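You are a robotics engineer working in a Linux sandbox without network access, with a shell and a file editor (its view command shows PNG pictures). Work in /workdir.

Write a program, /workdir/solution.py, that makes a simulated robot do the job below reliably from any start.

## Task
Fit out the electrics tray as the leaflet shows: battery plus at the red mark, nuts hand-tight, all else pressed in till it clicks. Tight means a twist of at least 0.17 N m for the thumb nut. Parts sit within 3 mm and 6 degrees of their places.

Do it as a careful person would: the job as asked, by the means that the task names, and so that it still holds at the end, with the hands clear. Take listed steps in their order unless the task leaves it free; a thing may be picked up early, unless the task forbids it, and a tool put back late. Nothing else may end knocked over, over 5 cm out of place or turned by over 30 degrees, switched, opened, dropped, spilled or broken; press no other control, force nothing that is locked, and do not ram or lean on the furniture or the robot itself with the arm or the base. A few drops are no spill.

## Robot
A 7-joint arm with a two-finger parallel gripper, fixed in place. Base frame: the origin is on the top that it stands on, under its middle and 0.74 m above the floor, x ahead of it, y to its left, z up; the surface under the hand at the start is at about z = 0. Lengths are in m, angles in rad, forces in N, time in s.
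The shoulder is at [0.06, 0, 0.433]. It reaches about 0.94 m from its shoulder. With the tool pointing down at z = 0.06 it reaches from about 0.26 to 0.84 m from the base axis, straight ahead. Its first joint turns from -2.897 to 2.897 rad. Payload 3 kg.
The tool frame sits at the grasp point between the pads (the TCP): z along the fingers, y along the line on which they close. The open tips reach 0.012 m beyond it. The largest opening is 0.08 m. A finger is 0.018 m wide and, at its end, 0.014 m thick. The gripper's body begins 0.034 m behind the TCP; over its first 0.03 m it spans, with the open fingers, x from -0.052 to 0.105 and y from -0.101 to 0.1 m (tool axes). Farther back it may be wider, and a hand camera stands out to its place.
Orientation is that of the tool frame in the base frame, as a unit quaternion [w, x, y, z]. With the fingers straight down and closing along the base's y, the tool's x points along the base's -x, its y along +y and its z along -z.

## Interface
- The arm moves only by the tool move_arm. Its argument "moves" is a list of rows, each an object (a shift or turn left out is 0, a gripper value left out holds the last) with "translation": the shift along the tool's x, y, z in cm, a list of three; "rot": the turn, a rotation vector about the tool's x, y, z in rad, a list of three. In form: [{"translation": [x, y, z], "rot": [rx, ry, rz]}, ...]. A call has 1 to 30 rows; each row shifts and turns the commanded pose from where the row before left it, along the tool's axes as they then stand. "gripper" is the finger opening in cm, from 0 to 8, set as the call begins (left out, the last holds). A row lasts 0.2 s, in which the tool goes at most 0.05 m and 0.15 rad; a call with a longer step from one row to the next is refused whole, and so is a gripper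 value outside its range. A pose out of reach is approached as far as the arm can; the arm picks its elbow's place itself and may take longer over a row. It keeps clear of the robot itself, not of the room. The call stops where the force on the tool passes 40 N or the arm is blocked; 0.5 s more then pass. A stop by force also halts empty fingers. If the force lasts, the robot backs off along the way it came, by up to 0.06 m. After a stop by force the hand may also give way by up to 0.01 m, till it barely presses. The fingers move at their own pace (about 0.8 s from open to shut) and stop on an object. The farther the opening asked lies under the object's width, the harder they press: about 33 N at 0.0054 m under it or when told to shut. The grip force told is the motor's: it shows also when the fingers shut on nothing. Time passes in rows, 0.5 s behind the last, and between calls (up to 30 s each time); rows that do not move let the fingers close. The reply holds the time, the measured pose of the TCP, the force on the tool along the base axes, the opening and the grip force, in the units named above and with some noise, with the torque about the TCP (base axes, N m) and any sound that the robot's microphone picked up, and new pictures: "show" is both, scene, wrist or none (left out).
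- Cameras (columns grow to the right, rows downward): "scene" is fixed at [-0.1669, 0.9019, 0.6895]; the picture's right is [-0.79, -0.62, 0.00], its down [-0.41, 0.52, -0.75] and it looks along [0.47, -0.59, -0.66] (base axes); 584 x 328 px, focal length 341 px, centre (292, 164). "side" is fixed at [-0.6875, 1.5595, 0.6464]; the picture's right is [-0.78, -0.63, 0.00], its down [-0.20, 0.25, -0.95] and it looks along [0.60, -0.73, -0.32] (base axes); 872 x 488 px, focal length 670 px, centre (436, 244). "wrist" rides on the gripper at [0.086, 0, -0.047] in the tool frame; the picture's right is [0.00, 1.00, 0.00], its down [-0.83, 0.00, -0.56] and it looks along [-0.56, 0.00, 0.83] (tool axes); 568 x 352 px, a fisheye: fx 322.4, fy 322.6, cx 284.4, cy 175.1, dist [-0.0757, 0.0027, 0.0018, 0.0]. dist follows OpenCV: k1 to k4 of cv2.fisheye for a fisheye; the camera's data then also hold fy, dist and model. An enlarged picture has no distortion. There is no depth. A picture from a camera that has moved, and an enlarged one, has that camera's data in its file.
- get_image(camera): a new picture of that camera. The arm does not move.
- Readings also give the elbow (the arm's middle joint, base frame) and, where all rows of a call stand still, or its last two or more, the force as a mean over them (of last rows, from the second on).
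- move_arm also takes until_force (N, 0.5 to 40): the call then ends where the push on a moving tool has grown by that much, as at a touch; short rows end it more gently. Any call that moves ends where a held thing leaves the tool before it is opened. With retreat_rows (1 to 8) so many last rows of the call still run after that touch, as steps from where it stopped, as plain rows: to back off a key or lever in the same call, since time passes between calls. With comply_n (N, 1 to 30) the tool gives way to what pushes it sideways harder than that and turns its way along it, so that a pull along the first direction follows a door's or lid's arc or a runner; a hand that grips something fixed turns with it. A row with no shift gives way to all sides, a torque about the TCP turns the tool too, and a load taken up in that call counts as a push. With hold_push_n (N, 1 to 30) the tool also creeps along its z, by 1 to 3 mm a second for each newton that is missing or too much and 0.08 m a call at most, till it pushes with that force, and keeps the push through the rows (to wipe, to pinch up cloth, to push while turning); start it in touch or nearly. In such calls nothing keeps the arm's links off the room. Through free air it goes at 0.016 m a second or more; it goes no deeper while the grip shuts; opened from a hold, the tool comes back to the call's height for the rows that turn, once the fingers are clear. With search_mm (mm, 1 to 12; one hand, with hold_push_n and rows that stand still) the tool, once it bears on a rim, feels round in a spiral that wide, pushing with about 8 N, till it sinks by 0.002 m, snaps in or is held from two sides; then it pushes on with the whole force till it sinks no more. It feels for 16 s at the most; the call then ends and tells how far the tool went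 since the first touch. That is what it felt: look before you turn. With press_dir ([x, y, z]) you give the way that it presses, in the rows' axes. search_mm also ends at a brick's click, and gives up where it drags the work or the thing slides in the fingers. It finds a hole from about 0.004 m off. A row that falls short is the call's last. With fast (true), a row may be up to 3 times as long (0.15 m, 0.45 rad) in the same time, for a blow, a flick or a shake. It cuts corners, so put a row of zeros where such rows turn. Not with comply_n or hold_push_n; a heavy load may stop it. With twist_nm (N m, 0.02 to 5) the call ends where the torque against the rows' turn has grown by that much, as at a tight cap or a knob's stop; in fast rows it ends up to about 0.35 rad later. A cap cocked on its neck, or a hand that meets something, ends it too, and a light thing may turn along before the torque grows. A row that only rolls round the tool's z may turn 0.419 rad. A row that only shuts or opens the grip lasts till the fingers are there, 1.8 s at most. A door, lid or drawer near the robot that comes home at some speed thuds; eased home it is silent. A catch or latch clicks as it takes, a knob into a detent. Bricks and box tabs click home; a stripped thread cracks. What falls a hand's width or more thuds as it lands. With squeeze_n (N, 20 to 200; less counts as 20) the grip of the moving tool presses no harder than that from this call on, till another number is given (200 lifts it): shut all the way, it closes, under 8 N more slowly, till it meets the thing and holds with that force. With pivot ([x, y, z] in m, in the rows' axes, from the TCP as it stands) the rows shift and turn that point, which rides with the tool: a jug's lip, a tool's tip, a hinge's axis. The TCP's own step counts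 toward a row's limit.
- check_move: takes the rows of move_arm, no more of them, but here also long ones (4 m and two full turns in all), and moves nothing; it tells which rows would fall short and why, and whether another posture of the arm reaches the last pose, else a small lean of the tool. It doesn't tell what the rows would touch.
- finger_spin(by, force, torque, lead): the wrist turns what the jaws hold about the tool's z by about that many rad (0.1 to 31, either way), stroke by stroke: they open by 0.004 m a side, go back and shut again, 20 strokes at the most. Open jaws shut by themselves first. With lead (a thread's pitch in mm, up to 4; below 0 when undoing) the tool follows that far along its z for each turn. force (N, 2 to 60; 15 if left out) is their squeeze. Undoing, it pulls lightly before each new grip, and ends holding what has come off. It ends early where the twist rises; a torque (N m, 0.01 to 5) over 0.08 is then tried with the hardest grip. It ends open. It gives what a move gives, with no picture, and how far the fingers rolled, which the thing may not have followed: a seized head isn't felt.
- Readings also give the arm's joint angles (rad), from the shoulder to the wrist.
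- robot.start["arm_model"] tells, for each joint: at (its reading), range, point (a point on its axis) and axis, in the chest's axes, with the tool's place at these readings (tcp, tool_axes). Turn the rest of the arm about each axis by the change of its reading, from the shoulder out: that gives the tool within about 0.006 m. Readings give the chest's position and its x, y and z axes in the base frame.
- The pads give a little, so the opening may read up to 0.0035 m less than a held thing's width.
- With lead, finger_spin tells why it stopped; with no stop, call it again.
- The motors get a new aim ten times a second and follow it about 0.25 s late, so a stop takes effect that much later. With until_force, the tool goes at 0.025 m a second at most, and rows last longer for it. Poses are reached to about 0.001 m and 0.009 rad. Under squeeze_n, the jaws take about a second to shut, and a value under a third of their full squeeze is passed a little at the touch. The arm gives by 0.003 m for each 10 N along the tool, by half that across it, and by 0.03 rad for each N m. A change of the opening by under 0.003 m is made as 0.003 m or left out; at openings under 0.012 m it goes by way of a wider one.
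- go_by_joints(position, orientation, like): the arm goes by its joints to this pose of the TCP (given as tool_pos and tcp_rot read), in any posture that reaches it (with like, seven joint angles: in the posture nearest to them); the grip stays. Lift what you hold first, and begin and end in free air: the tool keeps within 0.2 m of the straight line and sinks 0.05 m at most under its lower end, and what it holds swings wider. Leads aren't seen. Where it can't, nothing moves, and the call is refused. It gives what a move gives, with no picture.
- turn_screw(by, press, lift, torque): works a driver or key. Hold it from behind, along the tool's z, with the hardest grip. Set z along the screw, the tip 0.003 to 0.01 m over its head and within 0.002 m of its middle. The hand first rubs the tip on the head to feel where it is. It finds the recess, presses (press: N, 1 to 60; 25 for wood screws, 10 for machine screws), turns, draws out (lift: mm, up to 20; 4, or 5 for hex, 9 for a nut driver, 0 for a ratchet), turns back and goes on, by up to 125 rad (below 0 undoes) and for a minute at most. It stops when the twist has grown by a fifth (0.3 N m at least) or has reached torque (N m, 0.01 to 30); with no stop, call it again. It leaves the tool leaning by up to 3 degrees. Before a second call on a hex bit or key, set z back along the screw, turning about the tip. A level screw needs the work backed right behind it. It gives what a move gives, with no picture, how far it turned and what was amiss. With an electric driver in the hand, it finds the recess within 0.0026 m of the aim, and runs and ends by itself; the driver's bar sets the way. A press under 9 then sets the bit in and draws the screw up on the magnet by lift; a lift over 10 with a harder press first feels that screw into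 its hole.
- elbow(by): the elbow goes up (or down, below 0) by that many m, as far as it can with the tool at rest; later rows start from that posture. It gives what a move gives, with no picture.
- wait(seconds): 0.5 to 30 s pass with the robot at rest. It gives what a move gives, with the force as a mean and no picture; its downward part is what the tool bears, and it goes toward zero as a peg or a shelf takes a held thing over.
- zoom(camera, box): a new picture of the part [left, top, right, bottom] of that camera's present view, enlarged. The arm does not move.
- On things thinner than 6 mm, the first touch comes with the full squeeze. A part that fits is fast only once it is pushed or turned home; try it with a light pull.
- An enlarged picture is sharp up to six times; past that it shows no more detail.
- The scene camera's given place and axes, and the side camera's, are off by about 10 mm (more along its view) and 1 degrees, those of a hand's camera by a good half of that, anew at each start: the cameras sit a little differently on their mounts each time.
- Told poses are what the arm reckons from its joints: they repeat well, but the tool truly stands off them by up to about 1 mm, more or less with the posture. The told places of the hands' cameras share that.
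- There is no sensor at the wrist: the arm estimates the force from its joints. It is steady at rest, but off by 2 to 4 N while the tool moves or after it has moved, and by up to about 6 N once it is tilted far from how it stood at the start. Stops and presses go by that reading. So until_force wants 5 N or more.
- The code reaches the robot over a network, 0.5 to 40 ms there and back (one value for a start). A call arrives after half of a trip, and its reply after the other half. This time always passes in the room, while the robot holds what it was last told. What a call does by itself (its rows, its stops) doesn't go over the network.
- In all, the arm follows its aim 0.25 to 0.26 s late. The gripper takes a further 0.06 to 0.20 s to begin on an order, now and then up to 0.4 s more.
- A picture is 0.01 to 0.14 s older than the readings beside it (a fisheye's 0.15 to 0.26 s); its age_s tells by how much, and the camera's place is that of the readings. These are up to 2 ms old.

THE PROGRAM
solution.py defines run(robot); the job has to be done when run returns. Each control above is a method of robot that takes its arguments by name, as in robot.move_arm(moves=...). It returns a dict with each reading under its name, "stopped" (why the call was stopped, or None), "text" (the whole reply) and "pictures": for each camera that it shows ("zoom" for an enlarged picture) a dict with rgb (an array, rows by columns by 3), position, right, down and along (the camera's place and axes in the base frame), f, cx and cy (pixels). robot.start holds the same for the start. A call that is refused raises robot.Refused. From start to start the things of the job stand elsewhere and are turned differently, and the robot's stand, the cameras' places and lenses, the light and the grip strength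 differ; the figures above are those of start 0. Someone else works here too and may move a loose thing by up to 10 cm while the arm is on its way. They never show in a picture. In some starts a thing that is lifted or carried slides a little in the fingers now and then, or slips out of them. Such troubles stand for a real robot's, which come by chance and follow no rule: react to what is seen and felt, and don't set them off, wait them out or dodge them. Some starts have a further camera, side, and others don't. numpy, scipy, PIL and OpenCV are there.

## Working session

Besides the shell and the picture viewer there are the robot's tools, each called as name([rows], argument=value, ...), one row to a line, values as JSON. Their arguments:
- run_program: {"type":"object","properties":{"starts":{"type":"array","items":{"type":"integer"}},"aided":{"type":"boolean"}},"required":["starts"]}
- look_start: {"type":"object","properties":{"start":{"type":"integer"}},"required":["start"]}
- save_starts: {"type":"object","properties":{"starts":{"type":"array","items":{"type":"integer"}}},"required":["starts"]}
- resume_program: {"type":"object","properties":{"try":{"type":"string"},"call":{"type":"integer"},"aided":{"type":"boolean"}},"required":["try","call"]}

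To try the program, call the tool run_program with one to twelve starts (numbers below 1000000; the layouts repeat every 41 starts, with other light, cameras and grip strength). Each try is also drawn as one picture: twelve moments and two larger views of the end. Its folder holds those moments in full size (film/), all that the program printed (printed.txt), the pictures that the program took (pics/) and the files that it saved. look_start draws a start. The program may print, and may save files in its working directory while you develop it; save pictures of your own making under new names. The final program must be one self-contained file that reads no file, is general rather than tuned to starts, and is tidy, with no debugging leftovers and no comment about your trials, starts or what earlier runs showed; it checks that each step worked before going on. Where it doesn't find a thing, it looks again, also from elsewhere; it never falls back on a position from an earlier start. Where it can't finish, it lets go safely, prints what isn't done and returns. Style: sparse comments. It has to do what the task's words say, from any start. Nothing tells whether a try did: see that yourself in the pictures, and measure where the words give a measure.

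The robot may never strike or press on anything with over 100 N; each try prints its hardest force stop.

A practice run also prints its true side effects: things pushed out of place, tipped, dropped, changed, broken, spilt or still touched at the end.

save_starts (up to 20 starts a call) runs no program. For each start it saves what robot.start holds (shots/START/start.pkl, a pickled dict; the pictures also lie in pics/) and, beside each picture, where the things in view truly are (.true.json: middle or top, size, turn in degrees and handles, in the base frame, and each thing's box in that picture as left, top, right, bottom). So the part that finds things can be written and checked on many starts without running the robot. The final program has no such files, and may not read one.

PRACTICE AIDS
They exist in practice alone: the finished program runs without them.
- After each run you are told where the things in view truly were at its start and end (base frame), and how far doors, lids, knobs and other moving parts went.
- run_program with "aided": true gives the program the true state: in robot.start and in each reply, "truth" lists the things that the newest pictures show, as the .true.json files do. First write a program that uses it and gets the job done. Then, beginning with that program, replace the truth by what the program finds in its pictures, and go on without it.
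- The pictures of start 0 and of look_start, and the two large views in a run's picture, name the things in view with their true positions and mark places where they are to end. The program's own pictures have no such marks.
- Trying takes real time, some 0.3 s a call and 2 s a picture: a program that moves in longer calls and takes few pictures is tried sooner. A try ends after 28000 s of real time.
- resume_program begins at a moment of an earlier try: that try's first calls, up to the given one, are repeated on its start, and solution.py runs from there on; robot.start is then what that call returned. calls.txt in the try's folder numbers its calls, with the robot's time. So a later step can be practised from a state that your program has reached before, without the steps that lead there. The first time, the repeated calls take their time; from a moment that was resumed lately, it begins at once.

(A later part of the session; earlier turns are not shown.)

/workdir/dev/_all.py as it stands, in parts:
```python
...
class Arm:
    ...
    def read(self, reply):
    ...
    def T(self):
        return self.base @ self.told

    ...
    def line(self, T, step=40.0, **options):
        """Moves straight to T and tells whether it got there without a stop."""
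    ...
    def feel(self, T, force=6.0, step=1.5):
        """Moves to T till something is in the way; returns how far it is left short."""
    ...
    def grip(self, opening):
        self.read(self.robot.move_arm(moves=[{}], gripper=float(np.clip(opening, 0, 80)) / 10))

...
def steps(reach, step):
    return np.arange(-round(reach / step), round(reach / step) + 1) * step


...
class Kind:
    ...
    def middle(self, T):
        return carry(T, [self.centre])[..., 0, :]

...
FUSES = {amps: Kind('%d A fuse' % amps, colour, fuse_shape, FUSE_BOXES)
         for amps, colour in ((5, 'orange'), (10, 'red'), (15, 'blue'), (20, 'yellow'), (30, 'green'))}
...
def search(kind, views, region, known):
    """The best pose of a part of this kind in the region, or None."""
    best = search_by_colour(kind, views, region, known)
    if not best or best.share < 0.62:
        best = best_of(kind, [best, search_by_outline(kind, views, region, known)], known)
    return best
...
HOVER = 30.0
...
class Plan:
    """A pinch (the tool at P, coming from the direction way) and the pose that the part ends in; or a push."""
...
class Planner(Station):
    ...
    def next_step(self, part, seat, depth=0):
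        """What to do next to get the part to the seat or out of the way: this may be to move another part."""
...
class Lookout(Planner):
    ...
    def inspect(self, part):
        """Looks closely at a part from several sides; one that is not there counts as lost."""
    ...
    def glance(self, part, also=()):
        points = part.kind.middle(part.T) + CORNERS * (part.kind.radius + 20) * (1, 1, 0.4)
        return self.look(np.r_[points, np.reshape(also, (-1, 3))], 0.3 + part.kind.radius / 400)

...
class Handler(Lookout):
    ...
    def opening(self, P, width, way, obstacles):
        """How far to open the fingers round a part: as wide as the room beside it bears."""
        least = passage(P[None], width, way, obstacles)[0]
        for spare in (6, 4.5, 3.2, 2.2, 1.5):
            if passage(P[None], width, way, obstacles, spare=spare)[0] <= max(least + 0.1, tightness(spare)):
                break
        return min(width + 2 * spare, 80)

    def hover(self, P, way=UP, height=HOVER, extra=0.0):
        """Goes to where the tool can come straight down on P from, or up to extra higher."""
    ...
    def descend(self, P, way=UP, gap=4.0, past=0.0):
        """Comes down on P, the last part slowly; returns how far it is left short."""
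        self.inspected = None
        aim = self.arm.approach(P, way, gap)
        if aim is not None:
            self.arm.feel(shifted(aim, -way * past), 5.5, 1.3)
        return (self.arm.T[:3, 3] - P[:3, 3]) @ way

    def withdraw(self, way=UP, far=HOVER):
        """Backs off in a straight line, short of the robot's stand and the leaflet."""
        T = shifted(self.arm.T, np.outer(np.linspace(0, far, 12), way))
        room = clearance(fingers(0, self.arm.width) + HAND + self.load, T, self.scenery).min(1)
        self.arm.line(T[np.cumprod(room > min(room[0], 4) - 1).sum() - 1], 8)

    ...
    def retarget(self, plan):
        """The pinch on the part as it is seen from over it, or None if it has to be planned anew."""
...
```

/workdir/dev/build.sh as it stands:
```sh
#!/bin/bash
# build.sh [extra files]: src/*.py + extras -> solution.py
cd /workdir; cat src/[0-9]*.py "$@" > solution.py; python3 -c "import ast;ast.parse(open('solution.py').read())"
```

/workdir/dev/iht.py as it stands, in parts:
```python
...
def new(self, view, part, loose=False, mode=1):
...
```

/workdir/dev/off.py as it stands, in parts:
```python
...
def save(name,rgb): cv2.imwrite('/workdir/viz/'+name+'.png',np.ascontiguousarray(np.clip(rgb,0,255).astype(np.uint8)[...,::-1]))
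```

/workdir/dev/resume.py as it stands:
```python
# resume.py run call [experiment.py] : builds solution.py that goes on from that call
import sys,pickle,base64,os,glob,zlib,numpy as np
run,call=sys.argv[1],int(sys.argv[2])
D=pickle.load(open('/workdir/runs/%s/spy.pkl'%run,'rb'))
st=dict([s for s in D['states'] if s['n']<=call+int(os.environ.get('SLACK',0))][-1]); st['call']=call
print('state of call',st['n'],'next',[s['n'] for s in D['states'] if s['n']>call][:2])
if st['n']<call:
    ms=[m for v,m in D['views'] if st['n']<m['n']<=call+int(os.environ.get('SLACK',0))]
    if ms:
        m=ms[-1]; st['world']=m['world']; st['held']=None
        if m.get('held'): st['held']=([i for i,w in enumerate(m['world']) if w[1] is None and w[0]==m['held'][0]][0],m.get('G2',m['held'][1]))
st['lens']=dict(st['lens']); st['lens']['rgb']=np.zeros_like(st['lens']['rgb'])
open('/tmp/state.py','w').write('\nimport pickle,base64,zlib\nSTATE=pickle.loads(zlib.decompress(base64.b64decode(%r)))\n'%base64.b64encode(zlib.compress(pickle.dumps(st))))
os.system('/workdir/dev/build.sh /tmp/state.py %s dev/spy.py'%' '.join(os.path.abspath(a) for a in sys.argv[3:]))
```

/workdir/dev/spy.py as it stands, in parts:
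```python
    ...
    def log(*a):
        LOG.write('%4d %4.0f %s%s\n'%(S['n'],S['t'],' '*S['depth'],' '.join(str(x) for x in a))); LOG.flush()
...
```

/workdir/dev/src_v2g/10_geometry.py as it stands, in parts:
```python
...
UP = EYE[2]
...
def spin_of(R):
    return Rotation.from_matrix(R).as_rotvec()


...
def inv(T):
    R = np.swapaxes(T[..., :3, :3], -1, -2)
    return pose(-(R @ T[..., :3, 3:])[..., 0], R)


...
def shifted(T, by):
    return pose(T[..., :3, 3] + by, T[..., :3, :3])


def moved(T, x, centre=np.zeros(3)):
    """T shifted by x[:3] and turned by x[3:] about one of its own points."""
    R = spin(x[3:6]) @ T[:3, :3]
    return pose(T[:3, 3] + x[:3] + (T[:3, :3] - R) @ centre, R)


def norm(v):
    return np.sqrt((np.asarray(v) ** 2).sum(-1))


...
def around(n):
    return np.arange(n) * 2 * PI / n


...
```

resume_program(try="050_start160", call=55, aided=true)

```text
start 160: the program ran to its end; ended at 144 s after 77 calls; force stops 0; side effects: none; picture: runs/053_start160/film.png
truly, at the start (base frame, m): scooter battery middle [0.395, 0.645, 0.056], turned -90.0 degrees; hold-down bar middle [0.325, 0.645, 0.022], turned -90.0 degrees; five amp fuse middle [0.199, 0.211, 0.012], turned -11.0 degrees; ten amp fuse middle [0.418, 0.126, 0.012], turned -75.0 degrees; fifteen amp fuse middle [0.416, 0.146, 0.012], turned -80.0 degrees; ten amp fuse middle [0.409, 0.089, 0.02], turned 136.0 degrees; twenty amp fuse middle [0.373, 0.098, 0.012], turned 142.0 degrees; thirty amp fuse middle [0.307, 0.144, 0.012], turned 10.0 degrees; thumb nut middle [0.27, 0.69, 0.017], turned -90.0 degrees; thumb nut middle [0.28, 0.619, 0.017], turned -157.0 degrees; terminal cap middle [0.143, 0.718, 0.008], turned -72.0 degrees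; terminal cap middle [0.181, 0.627, 0.017], turned -67.0 degrees; square relay middle [0.371, 0.196, 0.021], turned -13.0 degrees; square relay middle [0.295, 0.079, 0.029], turned 46.0 degrees; ignition unit middle [0.474, 0.406, 0.012], turned -177.0 degrees; finned regulator middle [0.369, 0.141, 0.028], turned -90.0 degrees
truly, at the end (base frame, m): scooter battery middle [0.395, 0.644, 0.056], turned -90.0 degrees; hold-down bar middle [0.325, 0.643, 0.022], turned -90.0 degrees; five amp fuse middle [0.202, 0.209, 0.012], turned -10.0 degrees; ten amp fuse middle [0.422, 0.125, 0.012], turned -75.0 degrees; fifteen amp fuse middle [0.419, 0.145, 0.012], turned -80.0 degrees; ten amp fuse middle [0.411, 0.087, 0.02], turned 136.0 degrees; twenty amp fuse middle [0.377, 0.096, 0.012], turned 143.0 degrees; thirty amp fuse middle [0.311, 0.142, 0.012], turned 10.0 degrees; thumb nut middle [0.27, 0.688, 0.017], turned -90.0 degrees; thumb nut middle [0.281, 0.617, 0.017], turned -157.0 degrees; terminal cap middle [0.143, 0.718, 0.008], turned -72.0 degrees; terminal cap middle [0.182, 0.625, 0.017], turned -66.0 degrees; square relay middle [0.374, 0.195, 0.021], turned -12.0 degrees; square relay middle [0.3, 0.078, 0.028], turned 45.0 degrees; ignition unit middle [0.475, 0.406, 0.012], turned -178.0 degrees; finned regulator middle [0.372, 0.14, 0.028], turned -89.0 degrees
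gripped [-0. -0. -0.] [-0. -0. -0.] F [ 1.2 -0.7  1.7] w18.1
none [-0. -0. -0.] [-0. -0. -0.] F [ 1.  -0.9  1.5] w18.1
 pull short 9.8 [-0.  -0.2  0.2] [-0. -0. -0.] F [-0.1 -2.3  1.5] w18.1
inward [ 0.6 -0.4  0.2] [-0.  0. -0.] F [2.6 5.6 2. ] w18.1
 pull short 10.1 [ 0.9 -0.6  0.4] [-0.  0. -0.] F [3.5 5.3 1.7] w18.1
across [ 2.2 -0.3  0.2] [ 0. -0.  0.] F [-4.7  5.4  2.4] w18.1
 pull short 9.1 [ 2.1 -0.2  0.5] [ 0. -0.  0.] F [-5.1  5.2  2.6] w18.1
twist [ 3.5 -0.8  0.7] [  1.  -0. -19.] F [-7.1 -5.1  7.4] w18.1
 pull short 7.1 [ 2.9 -1.   1.6] [  1.  -0. -19.] F [ 1.  -0.3  1.4] w18.3
rock+ [ 4.7 -3.3  0.1] [-15.   7.   0.] F [-3.  -0.2  4.5] w18.1
 pull short 8.9 [ 4.7 -3.3  0.4] [-15.   7.  -0.] F [-5.5 -1.4  1.2] w18.1
rock- [-3.2  2.9  0.5] [16. -7.  0.] F [ 0.2 -5.4  6.4] w18.1
 pull short 8.3 [-3.6  3.3  1.3] [15. -8.  0.] F [ 3.7 -2.   2.3] w18.1
flop [-0.1 -0.7 -1.3] [ -8. -19.   0.] F [18.5 -7.6  0.7] w17.9
 pull short 10.5 [ 0.1 -2.  -0.6] [ -8. -19.   0.] F [ 0.7 -1.5  1.3] w17.9
robot 144 s, real 133 s, cpu 2 s, calls 132, rss 175
```

```bash
cd /workdir; cat runs/053_start160/log.txt | cut -c1-220 | head -70; ls runs/053_start160/pics | tail; cat src/45_parts.py | head -80
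```

```text
  55    0 inspect <10 A fuse [291.1 124.   19.8]>
  58   61  view 0 (568, 568) drift [ 0.1 -0.3  0.4] tool [281.9 122.2 117.9]/y-168,t-5
  61   66  view 1 (568, 568) drift [ 0.1 -0.  -0.4] tool [295.1 133.4 116.3]/y71,t-5
  61   66  locate <10 A fuse [291.1 124.   19.8]> _ = Find([290.6 124.1  19.2] z[-0.0, -0.0, 1.0] 0.92 R) ERR[-0.4  0.1 -0.8] tilt 0/1 
  61   66 next_step <10 A fuse [290.6 124.1  19.2]> [10 A fuse -48] = Plan(0.9 10 A fuse P=[286.6 120.   34.5]/y46,t0 Seat-48^0 w19 ) 
  65   70 view 2 (568, 568) drift [ 0.2  0.  -0.4] tool [286.5 120.3  64.3]/y46,t0
  65   70 sighted 10 A fuse True Find([290.5 124.2  19.2] z[0.0, -0.0, 1.0] 0.93 R) ERR[-0.5  0.2 -0.8] tilt 0/1  moved 0.2
  71   77 descend [286.5 120.1  34.5]/y45,t0 [0. 0. 1.] 10 = -0.03 
  75   81 . move [286.5 119.9  34.7] F [ 0.1 -1.9  2.1] w18.1 ['stopped in row 3: UF']
  83   89 . move [287.3 119.6  34.9] F [0.2 2.8 1.7] w18.1 ['stopped in row 3: UF']
  91   97 . move [288.7 119.9  35. ] F [-1.8  1.8  2.1] w18.1 ['stopped in row 4: UF']
  99  106 . move [289.4 119.1  36.1] F [ 0.8 -0.7  1.2] w18.3 ['stopped in row 3: UF']
 107  114 . move [291.3 116.8  34.9] F [-3.   0.5 -0.3] w18.1 ['stopped in row 4: UF']
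 115  124 . move [283.  123.5  35.7] F [1.4 0.  2.6] w18.1 ['stopped in row 4: UF']
 123  135 . move [286.6 118.2  33.8] F [ 1.5 -1.4  0.6] w17.9 ['stopped in row 3: UF']
 124  136 . move [286.6 118.1  33.9] F [ 0.7 -1.1  1.4] w17.9 ['stopped in row 4: UF']
 132  144 view 3 (568, 568) drift [-0.5 -0.1 -0.2] tool [285.1 118.3  64.9]/y45,t0
064_zoom.json
064_zoom.png
067_zoom.json
067_zoom.png
071_zoom.json
071_zoom.png
076_zoom.json
076_zoom.png
155_zoom.json
155_zoom.png
# ---------------------------------------------------------------- the parts

def fuse_shape(shape):
    shape.box(4.7, 19.05, (6.8, 18.5))
    for y in (-4.7, 4.7):
        shape.box(1, 5.3, (-0.25, 6.8), 0, y, toned=False, weight=1.5)
    return shape


def relay_shape(shape):
    shape.box(30, 24, (11, 38), fillet=0.6)
    for x, y in grid((-8, 8), (-7, 7)):
        shape.box(6.3, 0.8, (0, 11), x, y, toned=False, weight=0.7)
    return shape.strokes((-9, 0, 38), (9, 0, 38), EYE[1], UP, 8, 45)


def flasher_shape(shape):
    shape.turned([(28.2, 11), (28.2, 40), (24.2, 42)])
    for x, y in grid((-5.3, 5.3), (-7, 7)):
        shape.box(6, 0.8, (0, 11), x, y, toned=False)
    return shape


def regulator_shape(shape):
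    shape.box(22, 22, (0, 14), fillet=0.6).box(42, 42, (14, 28), toned=False, fillet=1.2, faces=False)
    for x in steps(20, 20 / 3):
        first, inner = len(shape.p), abs(x) < 19
        shape.box(2, 42, (28, 38), x, toned=False, fillet=0.3, faces=False)
        shape.kind[first:] = shape.MARK if inner else shape.CREASE
        shape.weight[first:] *= np.where(shape.t[first:, 2], 1, 0.35 if inner else 0.8)
    return shape


def ignition_shape(shape):
    return shape.box(51.8, 22.2, (14, 54), fillet=1.5).box(30, 14, (0, 14), toned=False, fillet=0.6)


def battery_shape(shape):
    shape.box(113, 38, (0, 85), fillet=1.5)
    for x in (-40, 40):
        shape.ring(16, 85.5, x, -9, weight=2).turned([(8, 85.5), (8, 93)], x, -9)
    shape.face(rot(2, around(6))[:, :, 0] * 6.2 + (-40, -9, 85.5), UP, 2000, False)
    return shape


def bar_shape(shape):
    shape.box(158, 14, (0, 4)).box(48, 14, (4, 12))
    for x, (z, facing) in itertools.product((-70, 70), ((0, -1), (4, 1))):
        shape.ring(7.5, z, x, 0, facing, weight=2)
    return shape


def nut_shape(shape):
    return shape.turned([(21, 0), (21, 3), (24.5, 3), (24.5, 15)]).ring(7, 15).ring(7, 0, facing=-1)


def cap_shape(shape):
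    shape.circle(7.8, 10, 0, 0, (1, 0), (1, 0), shape.MARK, False)
    return shape.turned([(15.6, 0), (15.6, 13.7), (13.6, 15)]).ring(9, 0, facing=-1, weight=2)


def cover_shape(shape):
    return shape.box(132, 34, (0, 22.6))


def sphere_points(n):
    z, a = 1 - (2 * np.arange(n) + 1) / n, np.arange(n) * PI * (3 - np.sqrt(5))
    return rot(2, a) @ rot(1, np.arccos(z))


class Kind:
    """A sort of part. Its fold tells how many turns about its z axis look alike; 0 is round."""

    def __init__(self, name, colour, build, boxes, fold=2, sides=(0, PI / 2), accent='grey'):
        self.name, self.colour, self.accent, self.boxes, self.fold = name, colour, accent, boxes, fold
        self.corners = boxes.corners()
        self.centre = boxes.T[0, :3, 3]
        self.core = boxes.h[0]
        self.round = len(boxes.h) >= 4
        if self.round:
```

```bash
cd /workdir; python3 -c "
from PIL import Image
ims=[Image.open('runs/053_start160/pics/%s_zoom.png'%n).convert('RGB').resize((500,500)) for n in ('064','067','071','076','155')]
o=Image.new('RGB',(1500,1000))
for i,m in enumerate(ims): o.paste(m,(i%3*500,i//3*500))
o.save('viz/a.png')"
```

```text
(no output)
```

View /workdir/viz/a.png

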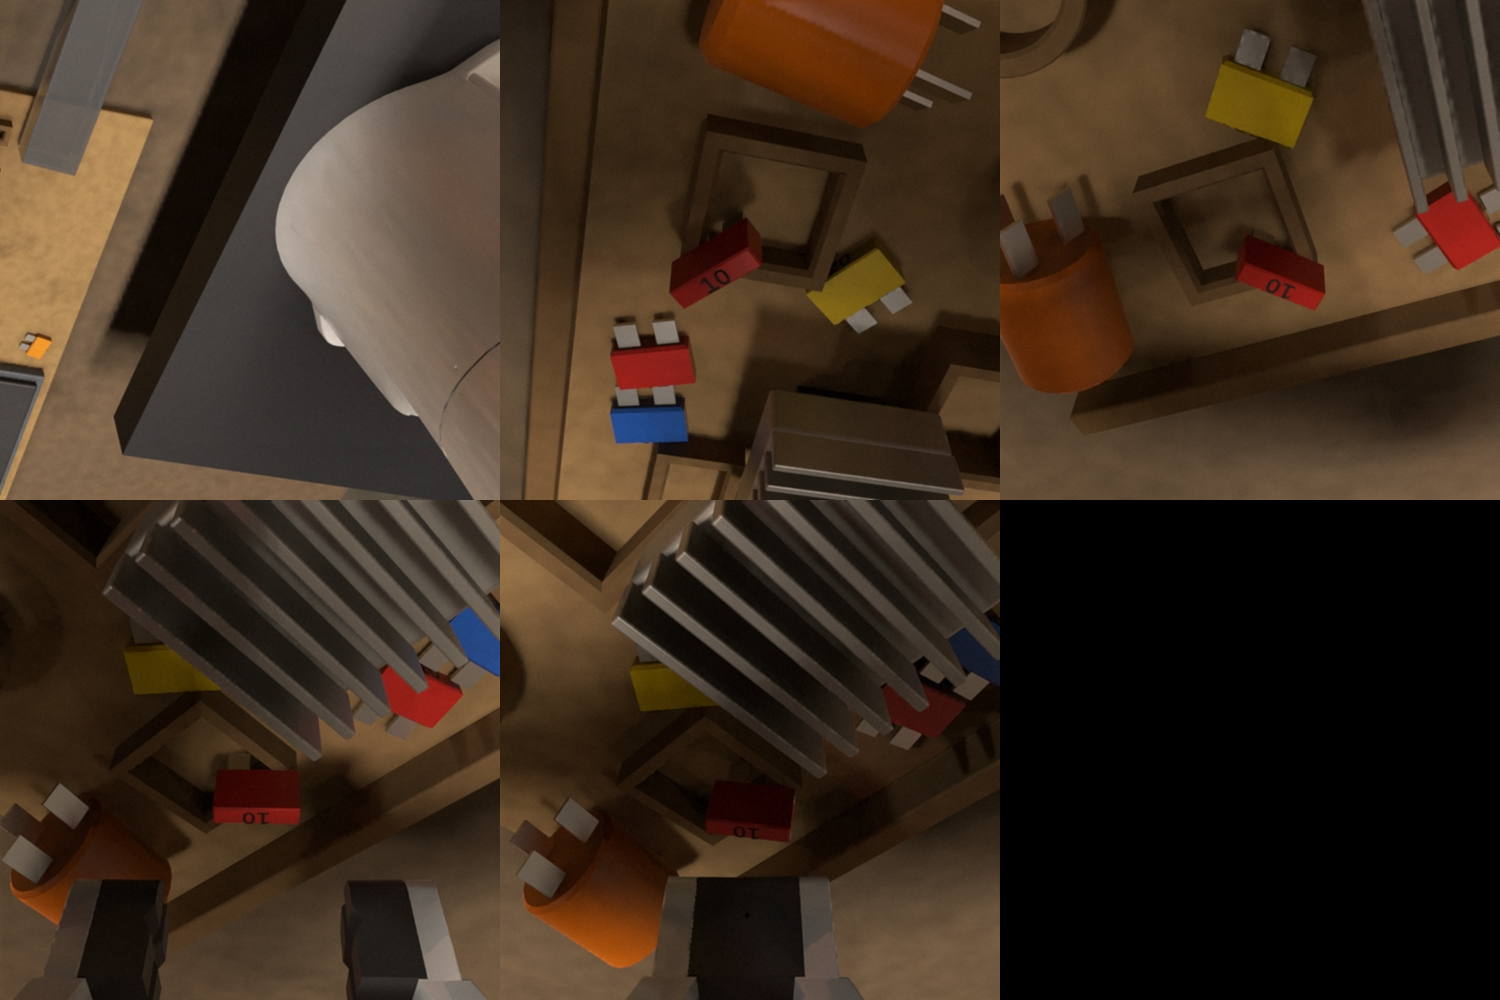

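```bash
cd /workdir/dev; cat > x.py <<'EOF'

LIMIT=900
def EXPERIMENT(F,log,S):
    arm=F.arm
    p=min([p for p in F.parts if p.kind is FUSES[10]],key=lambda p:norm(p.kind.middle(p.T)-(290,124,20)))
    F.inspect(p)
    plan=F.next_step(p,F.steps[0][2])
    arm.grip(F.opening(plan.P, plan.width, plan.way, F.around(p))); F.hover(plan.P); P=F.retarget(plan)
    arm.line(shifted(P,UP*HOVER),10); F.descend(P,UP,10); op=arm.width; arm.grip(0)
    def st(name): 
        print(name,(arm.T[:3,3]-P[:3,3]).round(1),np.degrees(spin_of(arm.T[:3,:3]@P[:3,:3].T)).round(0),'F',arm.force,'tq %.2f w%.1f'%(arm.torque,arm.width), arm.stopped)
    st('gripped')
    m=p.kind.middle(p.T)
    def at(yaw,roll,up): return shifted(moved(P,np.r_[0,0,0,UP*yaw+P[:3,0]*roll],inv(P)[:3,:3]@(m-P[:3,3])),UP*up)
    for yaw,roll in [(0,0),(.3,0),(-.3,0),(.3,0),(-.3,0),(0,.2),(0,-.2),(0,.2),(0,-.2),(.55,0),(-.55,0),(.8,0),(-.8,0),(0,0)]:
        up=arm.T[2,3]-P[2,3] if not roll else 0
        arm.line(at(yaw,roll,3.5+max(0,min(up,8)-0.5))); st('%.2f %.2f'%(yaw,roll))
        if arm.width<5 or (arm.T[2,3]-P[2,3]>9 and not roll): break
    s=arm.feel(shifted(arm.goal,UP*10),12,2.5); st(' pull short %.1f'%s)
    if s>3: arm.grip(op)
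    F.withdraw(); F.glance(p)
EOF
grep -n "^def moved" -A8 ../src/10_geometry.py; python3 resume.py 050_start160 55 x.py
```

```text
68:def moved(T, x, centre=np.zeros(3)):
69-    """T shifted by x[:3] and turned by x[3:] about one of its own points."""
70-    R = spin(x[3:6]) @ T[:3, :3]
71-    return pose(T[:3, 3] + x[:3] + (T[:3, :3] - R) @ centre, R)
72-
73-
74-def norm(v):
75-    return np.sqrt((np.asarray(v) ** 2).sum(-1))
76-
state of call 55 next [78, 133]
```

resume_program(try="050_start160", call=55, aided=true)

```text
start 160: the program ran to its end; ended at 86 s after 23 calls; force stops 0; side effects: none; picture: runs/054_start160/film.png
truly, at the start (base frame, m): scooter battery middle [0.395, 0.645, 0.056], turned -90.0 degrees; hold-down bar middle [0.325, 0.645, 0.022], turned -90.0 degrees; five amp fuse middle [0.199, 0.211, 0.012], turned -11.0 degrees; ten amp fuse middle [0.418, 0.126, 0.012], turned -75.0 degrees; fifteen amp fuse middle [0.416, 0.146, 0.012], turned -80.0 degrees; ten amp fuse middle [0.409, 0.089, 0.02], turned 136.0 degrees; twenty amp fuse middle [0.373, 0.098, 0.012], turned 142.0 degrees; thirty amp fuse middle [0.307, 0.144, 0.012], turned 10.0 degrees; thumb nut middle [0.27, 0.69, 0.017], turned -90.0 degrees; thumb nut middle [0.28, 0.619, 0.017], turned -157.0 degrees; terminal cap middle [0.143, 0.718, 0.008], turned -72.0 degrees; terminal cap middle [0.181, 0.627, 0.017], turned -67.0 degrees; square relay middle [0.371, 0.196, 0.021], turned -13.0 degrees; square relay middle [0.295, 0.079, 0.029], turned 46.0 degrees; ignition unit middle [0.474, 0.406, 0.012], turned -177.0 degrees; finned regulator middle [0.369, 0.141, 0.028], turned -90.0 degrees
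truly, at the end (base frame, m): scooter battery middle [0.395, 0.645, 0.056], turned -90.0 degrees; hold-down bar middle [0.325, 0.645, 0.022], turned -90.0 degrees; five amp fuse middle [0.199, 0.211, 0.012], turned -11.0 degrees; ten amp fuse middle [0.418, 0.126, 0.012], turned -75.0 degrees; fifteen amp fuse middle [0.416, 0.146, 0.012], turned -80.0 degrees; ten amp fuse middle [0.41, 0.09, 0.021], turned 137.0 degrees; twenty amp fuse middle [0.374, 0.098, 0.012], turned 142.0 degrees; thirty amp fuse middle [0.307, 0.144, 0.012], turned 10.0 degrees; thumb nut middle [0.27, 0.69, 0.017], turned -90.0 degrees; thumb nut middle [0.28, 0.619, 0.017], turned -157.0 degrees; terminal cap middle [0.143, 0.718, 0.008], turned -72.0 degrees; terminal cap middle [0.181, 0.627, 0.017], turned -67.0 degrees; square relay middle [0.371, 0.196, 0.021], turned -13.0 degrees; square relay middle [0.295, 0.079, 0.029], turned 46.0 degrees; ignition unit middle [0.474, 0.406, 0.012], turned -177.0 degrees; finned regulator middle [0.369, 0.141, 0.028], turned -90.0 degrees
gripped [0.1 0.5 0.6] [ 0. -0. -0.] F [ 0.3 -1.2  1. ] tq -0.05 w17.9 False
0.00 0.00 [0.1 0.5 0.7] [-0.  0. -0.] F [ 2.4 -0.5 -8.3] tq -0.04 w17.9 False
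0.30 0.00 [ 1.3 -1.6  1.8] [-0.  0. 17.] F [ 1.5  0.1 -8.5] tq -0.13 w18.1 False
-0.30 0.00 [-1.3  1.5  3.2] [  0.   0. -17.] F [ 1.3  0.1 -4.6] tq 0.12 w18.1 False
0.30 0.00 [ 4.2 -8.7  4.6] [-1. -0. 17.] F [-20.5 -10.1   5. ] tq -0.26 w1.4 False
 pull short 8.3 [-0.2 -6.8  5.5] [-1.  0. 18.] F [-3.   0.9  0.4] tq -0.15 w0.0 True
robot 86 s, real 46 s, cpu 2 s, calls 78, rss 175
```

```bash
cd /workdir/dev; cat > x.py <<'EOF'

LIMIT=900
def EXPERIMENT(F,log,S):
    arm=F.arm
    p=min([p for p in F.parts if p.kind is FUSES[10]],key=lambda p:norm(p.kind.middle(p.T)-(290,124,20)))
    F.inspect(p)
    plan=F.next_step(p,F.steps[0][2])
    arm.grip(F.opening(plan.P, plan.width, plan.way, F.around(p))); F.hover(plan.P); P=F.retarget(plan)
    m=p.kind.middle(p.T)
    P=shifted(P,(m-P[:3,3])*(1,1,0)-UP*2)
    arm.line(shifted(P,UP*HOVER),10); F.descend(P,UP,10); op=arm.width; arm.grip(0)
    def st(name): 
        print(name,(arm.T[:3,3]-P[:3,3]).round(1),np.degrees(spin_of(arm.T[:3,:3]@P[:3,:3].T)).round(0),'F',arm.force,'tq %.2f w%.1f'%(arm.torque,arm.width), arm.stopped)
    st('gripped')
    def at(yaw,roll,up): return shifted(moved(P,np.r_[0,0,0,UP*yaw+P[:3,0]*roll],inv(P)[:3,:3]@(m-P[:3,3])),UP*up)
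    for yaw,roll in [(0,0)]+[(.3,0),(-.3,0)]*8:
        up=arm.T[2,3]-P[2,3]
        arm.line(at(yaw,roll,3+max(0,up))); st('%.2f %.2f'%(yaw,roll))
        if arm.width<5 or (arm.T[2,3]-P[2,3]>12 and not roll): break
    s=arm.feel(shifted(arm.goal,UP*10),12,2.5); st(' pull short %.1f'%s)
    if s>3: arm.grip(op)
    F.withdraw(); F.glance(p)
EOF
python3 resume.py 050_start160 55 x.py
```

```text
state of call 55 next [78, 133]
```

resume_program(try="050_start160", call=55, aided=true)

```text
start 160: the program ran to its end; ended at 90 s after 25 calls; force stops 0; side effects: none; picture: runs/055_start160/film.png
truly, at the start (base frame, m): scooter battery middle [0.395, 0.645, 0.056], turned -90.0 degrees; hold-down bar middle [0.325, 0.645, 0.022], turned -90.0 degrees; five amp fuse middle [0.199, 0.211, 0.012], turned -11.0 degrees; ten amp fuse middle [0.418, 0.126, 0.012], turned -75.0 degrees; fifteen amp fuse middle [0.416, 0.146, 0.012], turned -80.0 degrees; ten amp fuse middle [0.409, 0.089, 0.02], turned 136.0 degrees; twenty amp fuse middle [0.373, 0.098, 0.012], turned 142.0 degrees; thirty amp fuse middle [0.307, 0.144, 0.012], turned 10.0 degrees; thumb nut middle [0.27, 0.69, 0.017], turned -90.0 degrees; thumb nut middle [0.28, 0.619, 0.017], turned -157.0 degrees; terminal cap middle [0.143, 0.718, 0.008], turned -72.0 degrees; terminal cap middle [0.181, 0.627, 0.017], turned -67.0 degrees; square relay middle [0.371, 0.196, 0.021], turned -13.0 degrees; square relay middle [0.295, 0.079, 0.029], turned 46.0 degrees; ignition unit middle [0.474, 0.406, 0.012], turned -177.0 degrees; finned regulator middle [0.369, 0.141, 0.028], turned -90.0 degrees
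truly, at the end (base frame, m): scooter battery middle [0.395, 0.645, 0.056], turned -90.0 degrees; hold-down bar middle [0.325, 0.645, 0.022], turned -90.0 degrees; five amp fuse middle [0.199, 0.211, 0.012], turned -11.0 degrees; ten amp fuse middle [0.418, 0.126, 0.012], turned -75.0 degrees; fifteen amp fuse middle [0.416, 0.146, 0.012], turned -80.0 degrees; ten amp fuse middle [0.41, 0.09, 0.022], turned 134.0 degrees; twenty amp fuse middle [0.373, 0.098, 0.012], turned 142.0 degrees; thirty amp fuse middle [0.307, 0.144, 0.012], turned 10.0 degrees; thumb nut middle [0.27, 0.69, 0.017], turned -90.0 degrees; thumb nut middle [0.28, 0.619, 0.017], turned -157.0 degrees; terminal cap middle [0.143, 0.718, 0.008], turned -72.0 degrees; terminal cap middle [0.181, 0.627, 0.017], turned -67.0 degrees; square relay middle [0.371, 0.196, 0.021], turned -13.0 degrees; square relay middle [0.295, 0.079, 0.029], turned 46.0 degrees; ignition unit middle [0.474, 0.406, 0.012], turned -177.0 degrees; finned regulator middle [0.369, 0.141, 0.028], turned -90.0 degrees
gripped [0.  0.4 0.1] [ 0. -0.  0.] F [ 0.4  0.3 -0.5] tq -0.02 w18.1 False
0.00 0.00 [0.  0.4 0.2] [-0. -0.  0.] F [ 1.7  0.2 -8. ] tq -0.03 w18.1 False
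0.30 0.00 [ 0.1 -0.2  0.9] [-0. -0. 17.] F [ 0.7  0.3 -4.5] tq -0.20 w18.5 False
-0.30 0.00 [-0.2  0.2  2.7] [  0.   0. -17.] F [ 1.3  0.9 -4.7] tq -0.03 w18.3 False
0.30 0.00 [ 0.1 -0.7  4.1] [-0. -0. 17.] F [ 0.2 -1.1 -4.5] tq -0.18 w18.1 False
-0.30 0.00 [-0.1  0.   5.6] [ -0.  -0. -17.] F [ 0.7  0.7 -5. ] tq 0.02 w18.1 False
0.30 0.00 [-0.4 -0.6  7.3] [-0. -0. 17.] F [ 1.8 -0.6 -7.3] tq -0.32 w18.1 False
-0.30 0.00 [ 0.2  0.8 12.8] [  0.  -0. -18.] F [ 0.4 -1.   2. ] tq -0.08 w0.0 True
 pull short 0.0 [-0.2  0.7 22.7] [  0.  -0. -18.] F [ 1.2 -0.7  0.4] tq -0.21 w0.0 False
robot 90 s, real 49 s, cpu 2 s, calls 80, rss 175
```

```bash
cd /workdir/dev; cat > x.py <<'EOF'

LIMIT=900
def EXPERIMENT(F,log,S):
    arm=F.arm
    p=min([p for p in F.parts if p.kind is FUSES[10]],key=lambda p:norm(p.kind.middle(p.T)-(290,124,20)))
    F.inspect(p)
    plan=F.next_step(p,F.steps[0][2])
    arm.grip(F.opening(plan.P, plan.width, plan.way, F.around(p))); F.hover(plan.P); P=F.retarget(plan)
    m=p.kind.middle(p.T)
    P=shifted(P,(m-P[:3,3])*(1,1,0))
    arm.line(shifted(P,UP*HOVER),10); F.descend(P,UP,10); op=arm.width; arm.grip(0)
    def st(name): 
        print(name,(arm.T[:3,3]-P[:3,3]).round(1),np.degrees(spin_of(arm.T[:3,:3]@P[:3,:3].T)).round(0),'F',arm.force,'tq %.2f w%.1f'%(arm.torque,arm.width), arm.stopped)
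    def at(yaw,roll,up): return shifted(moved(P,np.r_[0,0,0,UP*yaw+P[:3,0]*roll],inv(P)[:3,:3]@(m-P[:3,3])),UP*up)
    for r in range(7):
        st('gripped')
        for yaw,roll in [(0,0),(.3,0),(-.3,0),(.3,0),(0,0)]:
            up=arm.T[2,3]-P[2,3]
            arm.line(at(yaw,roll,3+max(0,up)))
        st('wiggled')
        s=arm.feel(shifted(arm.goal,UP*10),9,2.5); st(' pull short %.1f'%s)
        if s<3 and arm.width>5: break
        arm.grip(op); arm.line(P); arm.grip(0)
        if r%2: F.glance(p); print([t['centre'] for t in S['truth'] if t['name']=='ten amp fuse'])
    F.withdraw(); F.glance(p)
EOF
python3 resume.py 050_start160 55 x.py
```

```text
state of call 55 next [78, 133]
```

resume_program(try="050_start160", call=55, aided=true)

```text
start 160: the program ran to its end; ended at 118 s after 52 calls; force stops 0; side effects: el fuse is still touched; picture: runs/056_start160/film.png
truly, at the start (base frame, m): scooter battery middle [0.395, 0.645, 0.056], turned -90.0 degrees; hold-down bar middle [0.325, 0.645, 0.022], turned -90.0 degrees; five amp fuse middle [0.199, 0.211, 0.012], turned -11.0 degrees; ten amp fuse middle [0.418, 0.126, 0.012], turned -75.0 degrees; fifteen amp fuse middle [0.416, 0.146, 0.012], turned -80.0 degrees; ten amp fuse middle [0.409, 0.089, 0.02], turned 136.0 degrees; twenty amp fuse middle [0.373, 0.098, 0.012], turned 142.0 degrees; thirty amp fuse middle [0.307, 0.144, 0.012], turned 10.0 degrees; thumb nut middle [0.27, 0.69, 0.017], turned -90.0 degrees; thumb nut middle [0.28, 0.619, 0.017], turned -157.0 degrees; terminal cap middle [0.143, 0.718, 0.008], turned -72.0 degrees; terminal cap middle [0.181, 0.627, 0.017], turned -67.0 degrees; square relay middle [0.371, 0.196, 0.021], turned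 -13.0 degrees; square relay middle [0.295, 0.079, 0.029], turned 46.0 degrees; ignition unit middle [0.474, 0.406, 0.012], turned -177.0 degrees; finned regulator middle [0.369, 0.141, 0.028], turned -90.0 degrees
truly, at the end (base frame, m): scooter battery middle [0.395, 0.645, 0.056], turned -90.0 degrees; hold-down bar middle [0.325, 0.645, 0.022], turned -90.0 degrees; five amp fuse middle [0.199, 0.211, 0.012], turned -11.0 degrees; ten amp fuse middle [0.418, 0.126, 0.012], turned -75.0 degrees; fifteen amp fuse middle [0.416, 0.146, 0.012], turned -79.0 degrees; ten amp fuse middle [0.41, 0.09, 0.068], turned 134.0 degrees; twenty amp fuse middle [0.373, 0.098, 0.012], turned 142.0 degrees; thirty amp fuse middle [0.307, 0.144, 0.012], turned 10.0 degrees; thumb nut middle [0.27, 0.69, 0.017], turned -90.0 degrees; thumb nut middle [0.28, 0.619, 0.017], turned -157.0 degrees; terminal cap middle [0.143, 0.718, 0.008], turned -72.0 degrees; terminal cap middle [0.181, 0.627, 0.017], turned -67.0 degrees; square relay middle [0.371, 0.197, 0.021], turned -13.0 degrees; square relay middle [0.295, 0.08, 0.028], turned 46.0 degrees; ignition unit middle [0.474, 0.406, 0.012], turned -177.0 degrees; finned regulator middle [0.369, 0.141, 0.028], turned -90.0 degrees
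gripped [0.3 0.4 0.9] [-0. -0.  0.] F [ 0.4 -1.2  1.3] tq -0.04 w17.9 False
wiggled [ 1.6 -1.8  9.6] [-0. -0. -0.] F [-11.4  -9.4  21.9] tq -0.19 w3.3 False
 pull short 3.1 [-0.5  0.5 10.1] [-0.  0.  0.] F [ 0.  -1.3  1.2] tq -0.10 w0.0 True
gripped [-0.9  0.6  0.7] [ 0. -0.  0.] F [1.5 1.3 3.3] tq -0.11 w18.1 False
wiggled [-0.3 -0.5  4.9] [-0. -0.  0.] F [-0.6  0.6 -4.9] tq -0.01 w18.0 False
 pull short 11.8 [-0.3 -0.4  5.2] [ 0. -0.  0.] F [-0.9 -0.5  1.7] tq -0.04 w17.9 True
[[0.418, 0.126, 0.012], [0.409, 0.089, 0.022]]
gripped [0.2 0.  0.1] [-0. -0. -0.] F [ 0.9 -0.3  0.3] tq -0.11 w18.3 False
wiggled [ 1.5 -0.7  3.5] [-0.  0. -0.] F [-1.3 -2.7 -7.4] tq -0.07 w18.1 False
 pull short 12.7 [ 1.3 -0.7  3.8] [-0. -0. -0.] F [-4.4 -4.   1.7] tq -0.08 w18.1 True
gripped [ 0.9 -1.2 -0.4] [ 0. -0.  0.] F [-2.7 -5.1  2. ] tq 0.00 w18.4 False
wiggled [-0.3  0.4  4.5] [ 0.  0. -0.] F [ 0.  -2.4  1. ] tq -0.20 w18.4 False
 pull short 0.0 [-0.3  0.7 14.3] [ 0.  0. -0.] F [ 0.1 -0.8  1.5] tq -0.19 w18.4 False
robot 118 s, real 113 s, cpu 2 s, calls 107, rss 177
```

```bash
cd /workdir; python3 - <<'EOF'
import glob,re
for f in sorted(glob.glob('runs/04[3-9]_*/log.txt')+glob.glob('runs/050_*/log.txt')):
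    L=open(f).read().split('\n'); 
    for i,l in enumerate(L):
        if re.match(r'\s*\d+\s+\d+ +pick ',l):
            j=i+1; d=None
            while j<len(L) and not re.match(r'\s*\d+\s+\d+ +(= |!pick)',L[j]):
                if ' descend ' in L[j]: d=j
                j+=1
            if d:
                ex=[x for x in L[d+1:j] if '. move' in x and 'stopped' in x]
                if ex:
                    z0=float(re.search(r'descend \[\s*\S+\s+\S+\s+([\d.]+)',L[d]).group(1))
                    print(f[5:-8],l.split()[0],l.split('Plan(')[1][:22],'z0',z0,[ (re.search(r'move \[\s*\S+\s+\S+\s+([\d.]+)',x).group(1), re.search(r' w([\d.]+)',x).group(1)) for x in ex][:4],L[j].split(None,2)[2][:40] if j<len(L) else '')
EOF
```

```text
044_start104 89 4.1 30 A fuse P=[ -57. z0 15.5 [('49.5', '0.0')] !pick Trouble the 30 A fuse slipped from
044_start43 1393 18.5 20 A fuse P=[210. z0 24.9 [('26.3', '7.8')] !pick Trouble the fingers missed the 20 
044_start49 195 8.8 30 A fuse P=[299.  z0 22.9 [('26.2', '0.0')] !pick Trouble the fingers missed the 30 
044_start49 1008 11.6 30 A fuse P=[322. z0 25.4 [('29.7', '7.6')] !pick Trouble the fingers missed the 30 
044_start57 755 13.1 20 A fuse P=[197. z0 23.5 [('24.2', '3.8'), ('26.5', '3.8')] = True 
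044_start67 69 1.9 30 A fuse P=[304.  z0 36.1 [('41.', '0.0')] !pick Trouble the fingers missed the 30 
044_start80 918 13.4 20 A fuse P=[-39. z0 40.3 [('43.8', '0.0')] !pick Trouble the fingers missed the 20 
046_start120 1642 3.4 30 A fuse P=[274.  z0 34.1 [('35.', '4.8')] = True 
046_start121 1143 11.6 fuse cover P=[-16 z0 23.1 [('23.2', '17.0')] !pick Trouble the fingers missed the fus
046_start122 1112 6.4 battery P=[-45.2   z0 101.1 [('100.9', '38.1'), ('102.', '37.8')] = True 
046_start87 846 0.5 regulator P=[ 94.8 z0 53.7 [('53.8', '41.7')] = True 
046_start98 208 3.3 20 A fuse P=[212.  z0 35.7 [('36.8', '4.0')] = True 
047_start126 577 10.9 10 A fuse P=[271. z0 23.1 [('26.1', '20.0'), ('30.2', '20.0'), ('31.3', '20.0'), ('32.3', '20.0')] = True 
047_start127 375 3.2 15 A fuse P=[-123. z0 15.4 [('49.1', '0.0')] !pick Trouble the 15 A fuse slipped from
047_start134 62 2.8 30 A fuse P=[368.1 z0 18.5 [('21.3', '0.0')] !pick Trouble the fingers missed the 30 
047_start134 671 9.2 fuse cover P=[200. z0 36.1 [('38.8', '33.4'), ('43.3', '33.4'), ('43.4', '33.4')] = True 
047_start137 538 8.0 fuse cover P=[210. z0 36.2 [('39.', '33.5'), ('39.8', '33.5')] = True 
049_start141 636 8.3 fuse cover P=[309. z0 36.3 [('42.5', '33.3'), ('44.', '33.3'), ('43.7', '33.3')] = True 
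049_start142 175 6.0 20 A fuse P=[154.7 z0 25.0 [('37.5', '0.0')] !pick Trouble the 20 A fuse slipped from
049_start143 156 11.8 10 A fuse P=[208. z0 22.1 [('30.2', '18.0'), ('31.9', '18.0')] = True 
049_start144 886 1.1 15 A fuse P=[-73.9 z0 51.8 [('54.8', '17.6'), ('55.2', '17.6'), ('70.1', '0.0')] !pick Trouble the 15 A fuse slipped from
049_start144 921 1.0 15 A fuse P=[-73.  z0 51.8 [('57.', '17.8')] = True 
049_start144 1223 0.9 5 A fuse P=[-114.  z0 51.8 [('53.9', '17.6')] = True 
049_start147 1184 0.6 relay P=[ -96.9 -1 z0 34.2 [('67.1', '0.0')] !pick Trouble the relay slipped from the
050_start151 602 8.8 fuse cover P=[309. z0 36.4 [('39.6', '33.3')] = True 
050_start156 1155 0.5 relay P=[440.4 180 z0 34.2 [('67.8', '0.0')] !pick Trouble the relay slipped from the
050_start156 1454 0.5 ignition unit P=[9 z0 67.0 [('67.', '22.8')] = True 
050_start156 1605 0.5 thumb nut P=[-111. z0 134.2 [('133.6', '23.9')] = True 
050_start156 1643 0.5 thumb nut P=[-111. z0 134.2 [('133.5', '23.9')] = True 
050_start156 1713 0.5 thumb nut P=[-111. z0 134.2 [('134.4', '23.9'), ('156.5', '0.0')] !pick Trouble the thumb nut slipped from
050_start160 208 7.3 20 A fuse P=[288.  z0 25.4 [('31.4', '17.9'), ('32.3', '17.9')] = True 
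050_start160 343 0.7 10 A fuse P=[291.1 z0 36.7 [('36.9', '18.0'), ('57.9', '0.0')] !pick Trouble the 10 A fuse slipped from
050_start160 544 1.4 10 A fuse P=[290.1 z0 36.3 [('36.3', '17.9'), ('58.', '0.0')] !pick Trouble the 10 A fuse slipped from
050_start160 577 1.9 10 A fuse P=[297.2 z0 36.3 [('37.4', '17.9'), ('58.6', '0.0')] !pick Trouble the 10 A fuse slipped from
050_start160 607 1.7 10 A fuse P=[286.4 z0 37.6 [('38.', '17.9'), ('59.7', '0.0')] !pick Trouble the 10 A fuse slipped from
050_start160 640 2.1 10 A fuse P=[296.9 z0 37.7 [('38.', '17.9'), ('60.5', '0.0')] !pick Trouble the 10 A fuse slipped from
050_start160 673 3.1 10 A fuse P=[290.9 z0 35.0 [('35.8', '4.0'), ('57.8', '0.0')] !pick Trouble the 10 A fuse slipped from
050_start160 697 3.0 10 A fuse P=[290.3 z0 34.4 [('34.3', '4.2')] = True 
050_start160 830 0.7 10 A fuse P=[287.4 z0 36.2 [('37.6', '18.3'), ('59.5', '0.0')] !pick Trouble the 10 A fuse slipped from
050_start160 860 1.3 10 A fuse P=[285.  z0 38.1 [('38.', '17.9'), ('59.8', '0.0')] !pick Trouble the 10 A fuse slipped from
050_start160 893 2.7 10 A fuse P=[292.7 z0 36.7 [('36.5', '18.1'), ('59.3', '0.0')] !pick Trouble the 10 A fuse slipped from
050_start160 917 2.3 10 A fuse P=[295.6 z0 37.5 [('37.4', '17.9'), ('60.', '0.0')] !pick Trouble the 10 A fuse slipped from
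050_start160 1106 3.3 10 A fuse P=[286.5 z0 37.4 [('37.2', '18.0'), ('59.1', '0.0')] !pick Trouble the 10 A fuse slipped from
050_start160 1130 3.9 10 A fuse P=[285.2 z0 38.0 [('38.2', '18.1'), ('60.', '0.0')] !pick Trouble the 10 A fuse slipped from
050_start160 1153 4.9 10 A fuse P=[288.6 z0 39.5 [('40.4', '18.1'), ('62.3', '0.0')] !pick Trouble the 10 A fuse slipped from
050_start160 1183 4.8 10 A fuse P=[279.7 z0 35.1 [('35.4', '4.2'), ('57.4', '0.0')] !pick Trouble the 10 A fuse slipped from
050_start160 1211 4.8 10 A fuse P=[295.9 z0 38.2 [('37.9', '18.1'), ('59.6', '0.0')] !pick Trouble the 10 A fuse slipped from
050_start160 1244 5.0 10 A fuse P=[279.7 z0 35.6 [('35.4', '4.2'), ('57.2', '0.0')] !pick Trouble the 10 A fuse slipped from
050_start160 1274 5.3 10 A fuse P=[291.3 z0 39.4 [('40.', '18.1'), ('62.3', '0.0')] !pick Trouble the 10 A fuse slipped from
050_start178 428 0.9 15 A fuse P=[-74.7 z0 51.8 [('57.6', '0.0')] !pick Trouble the 15 A fuse slipped from
```

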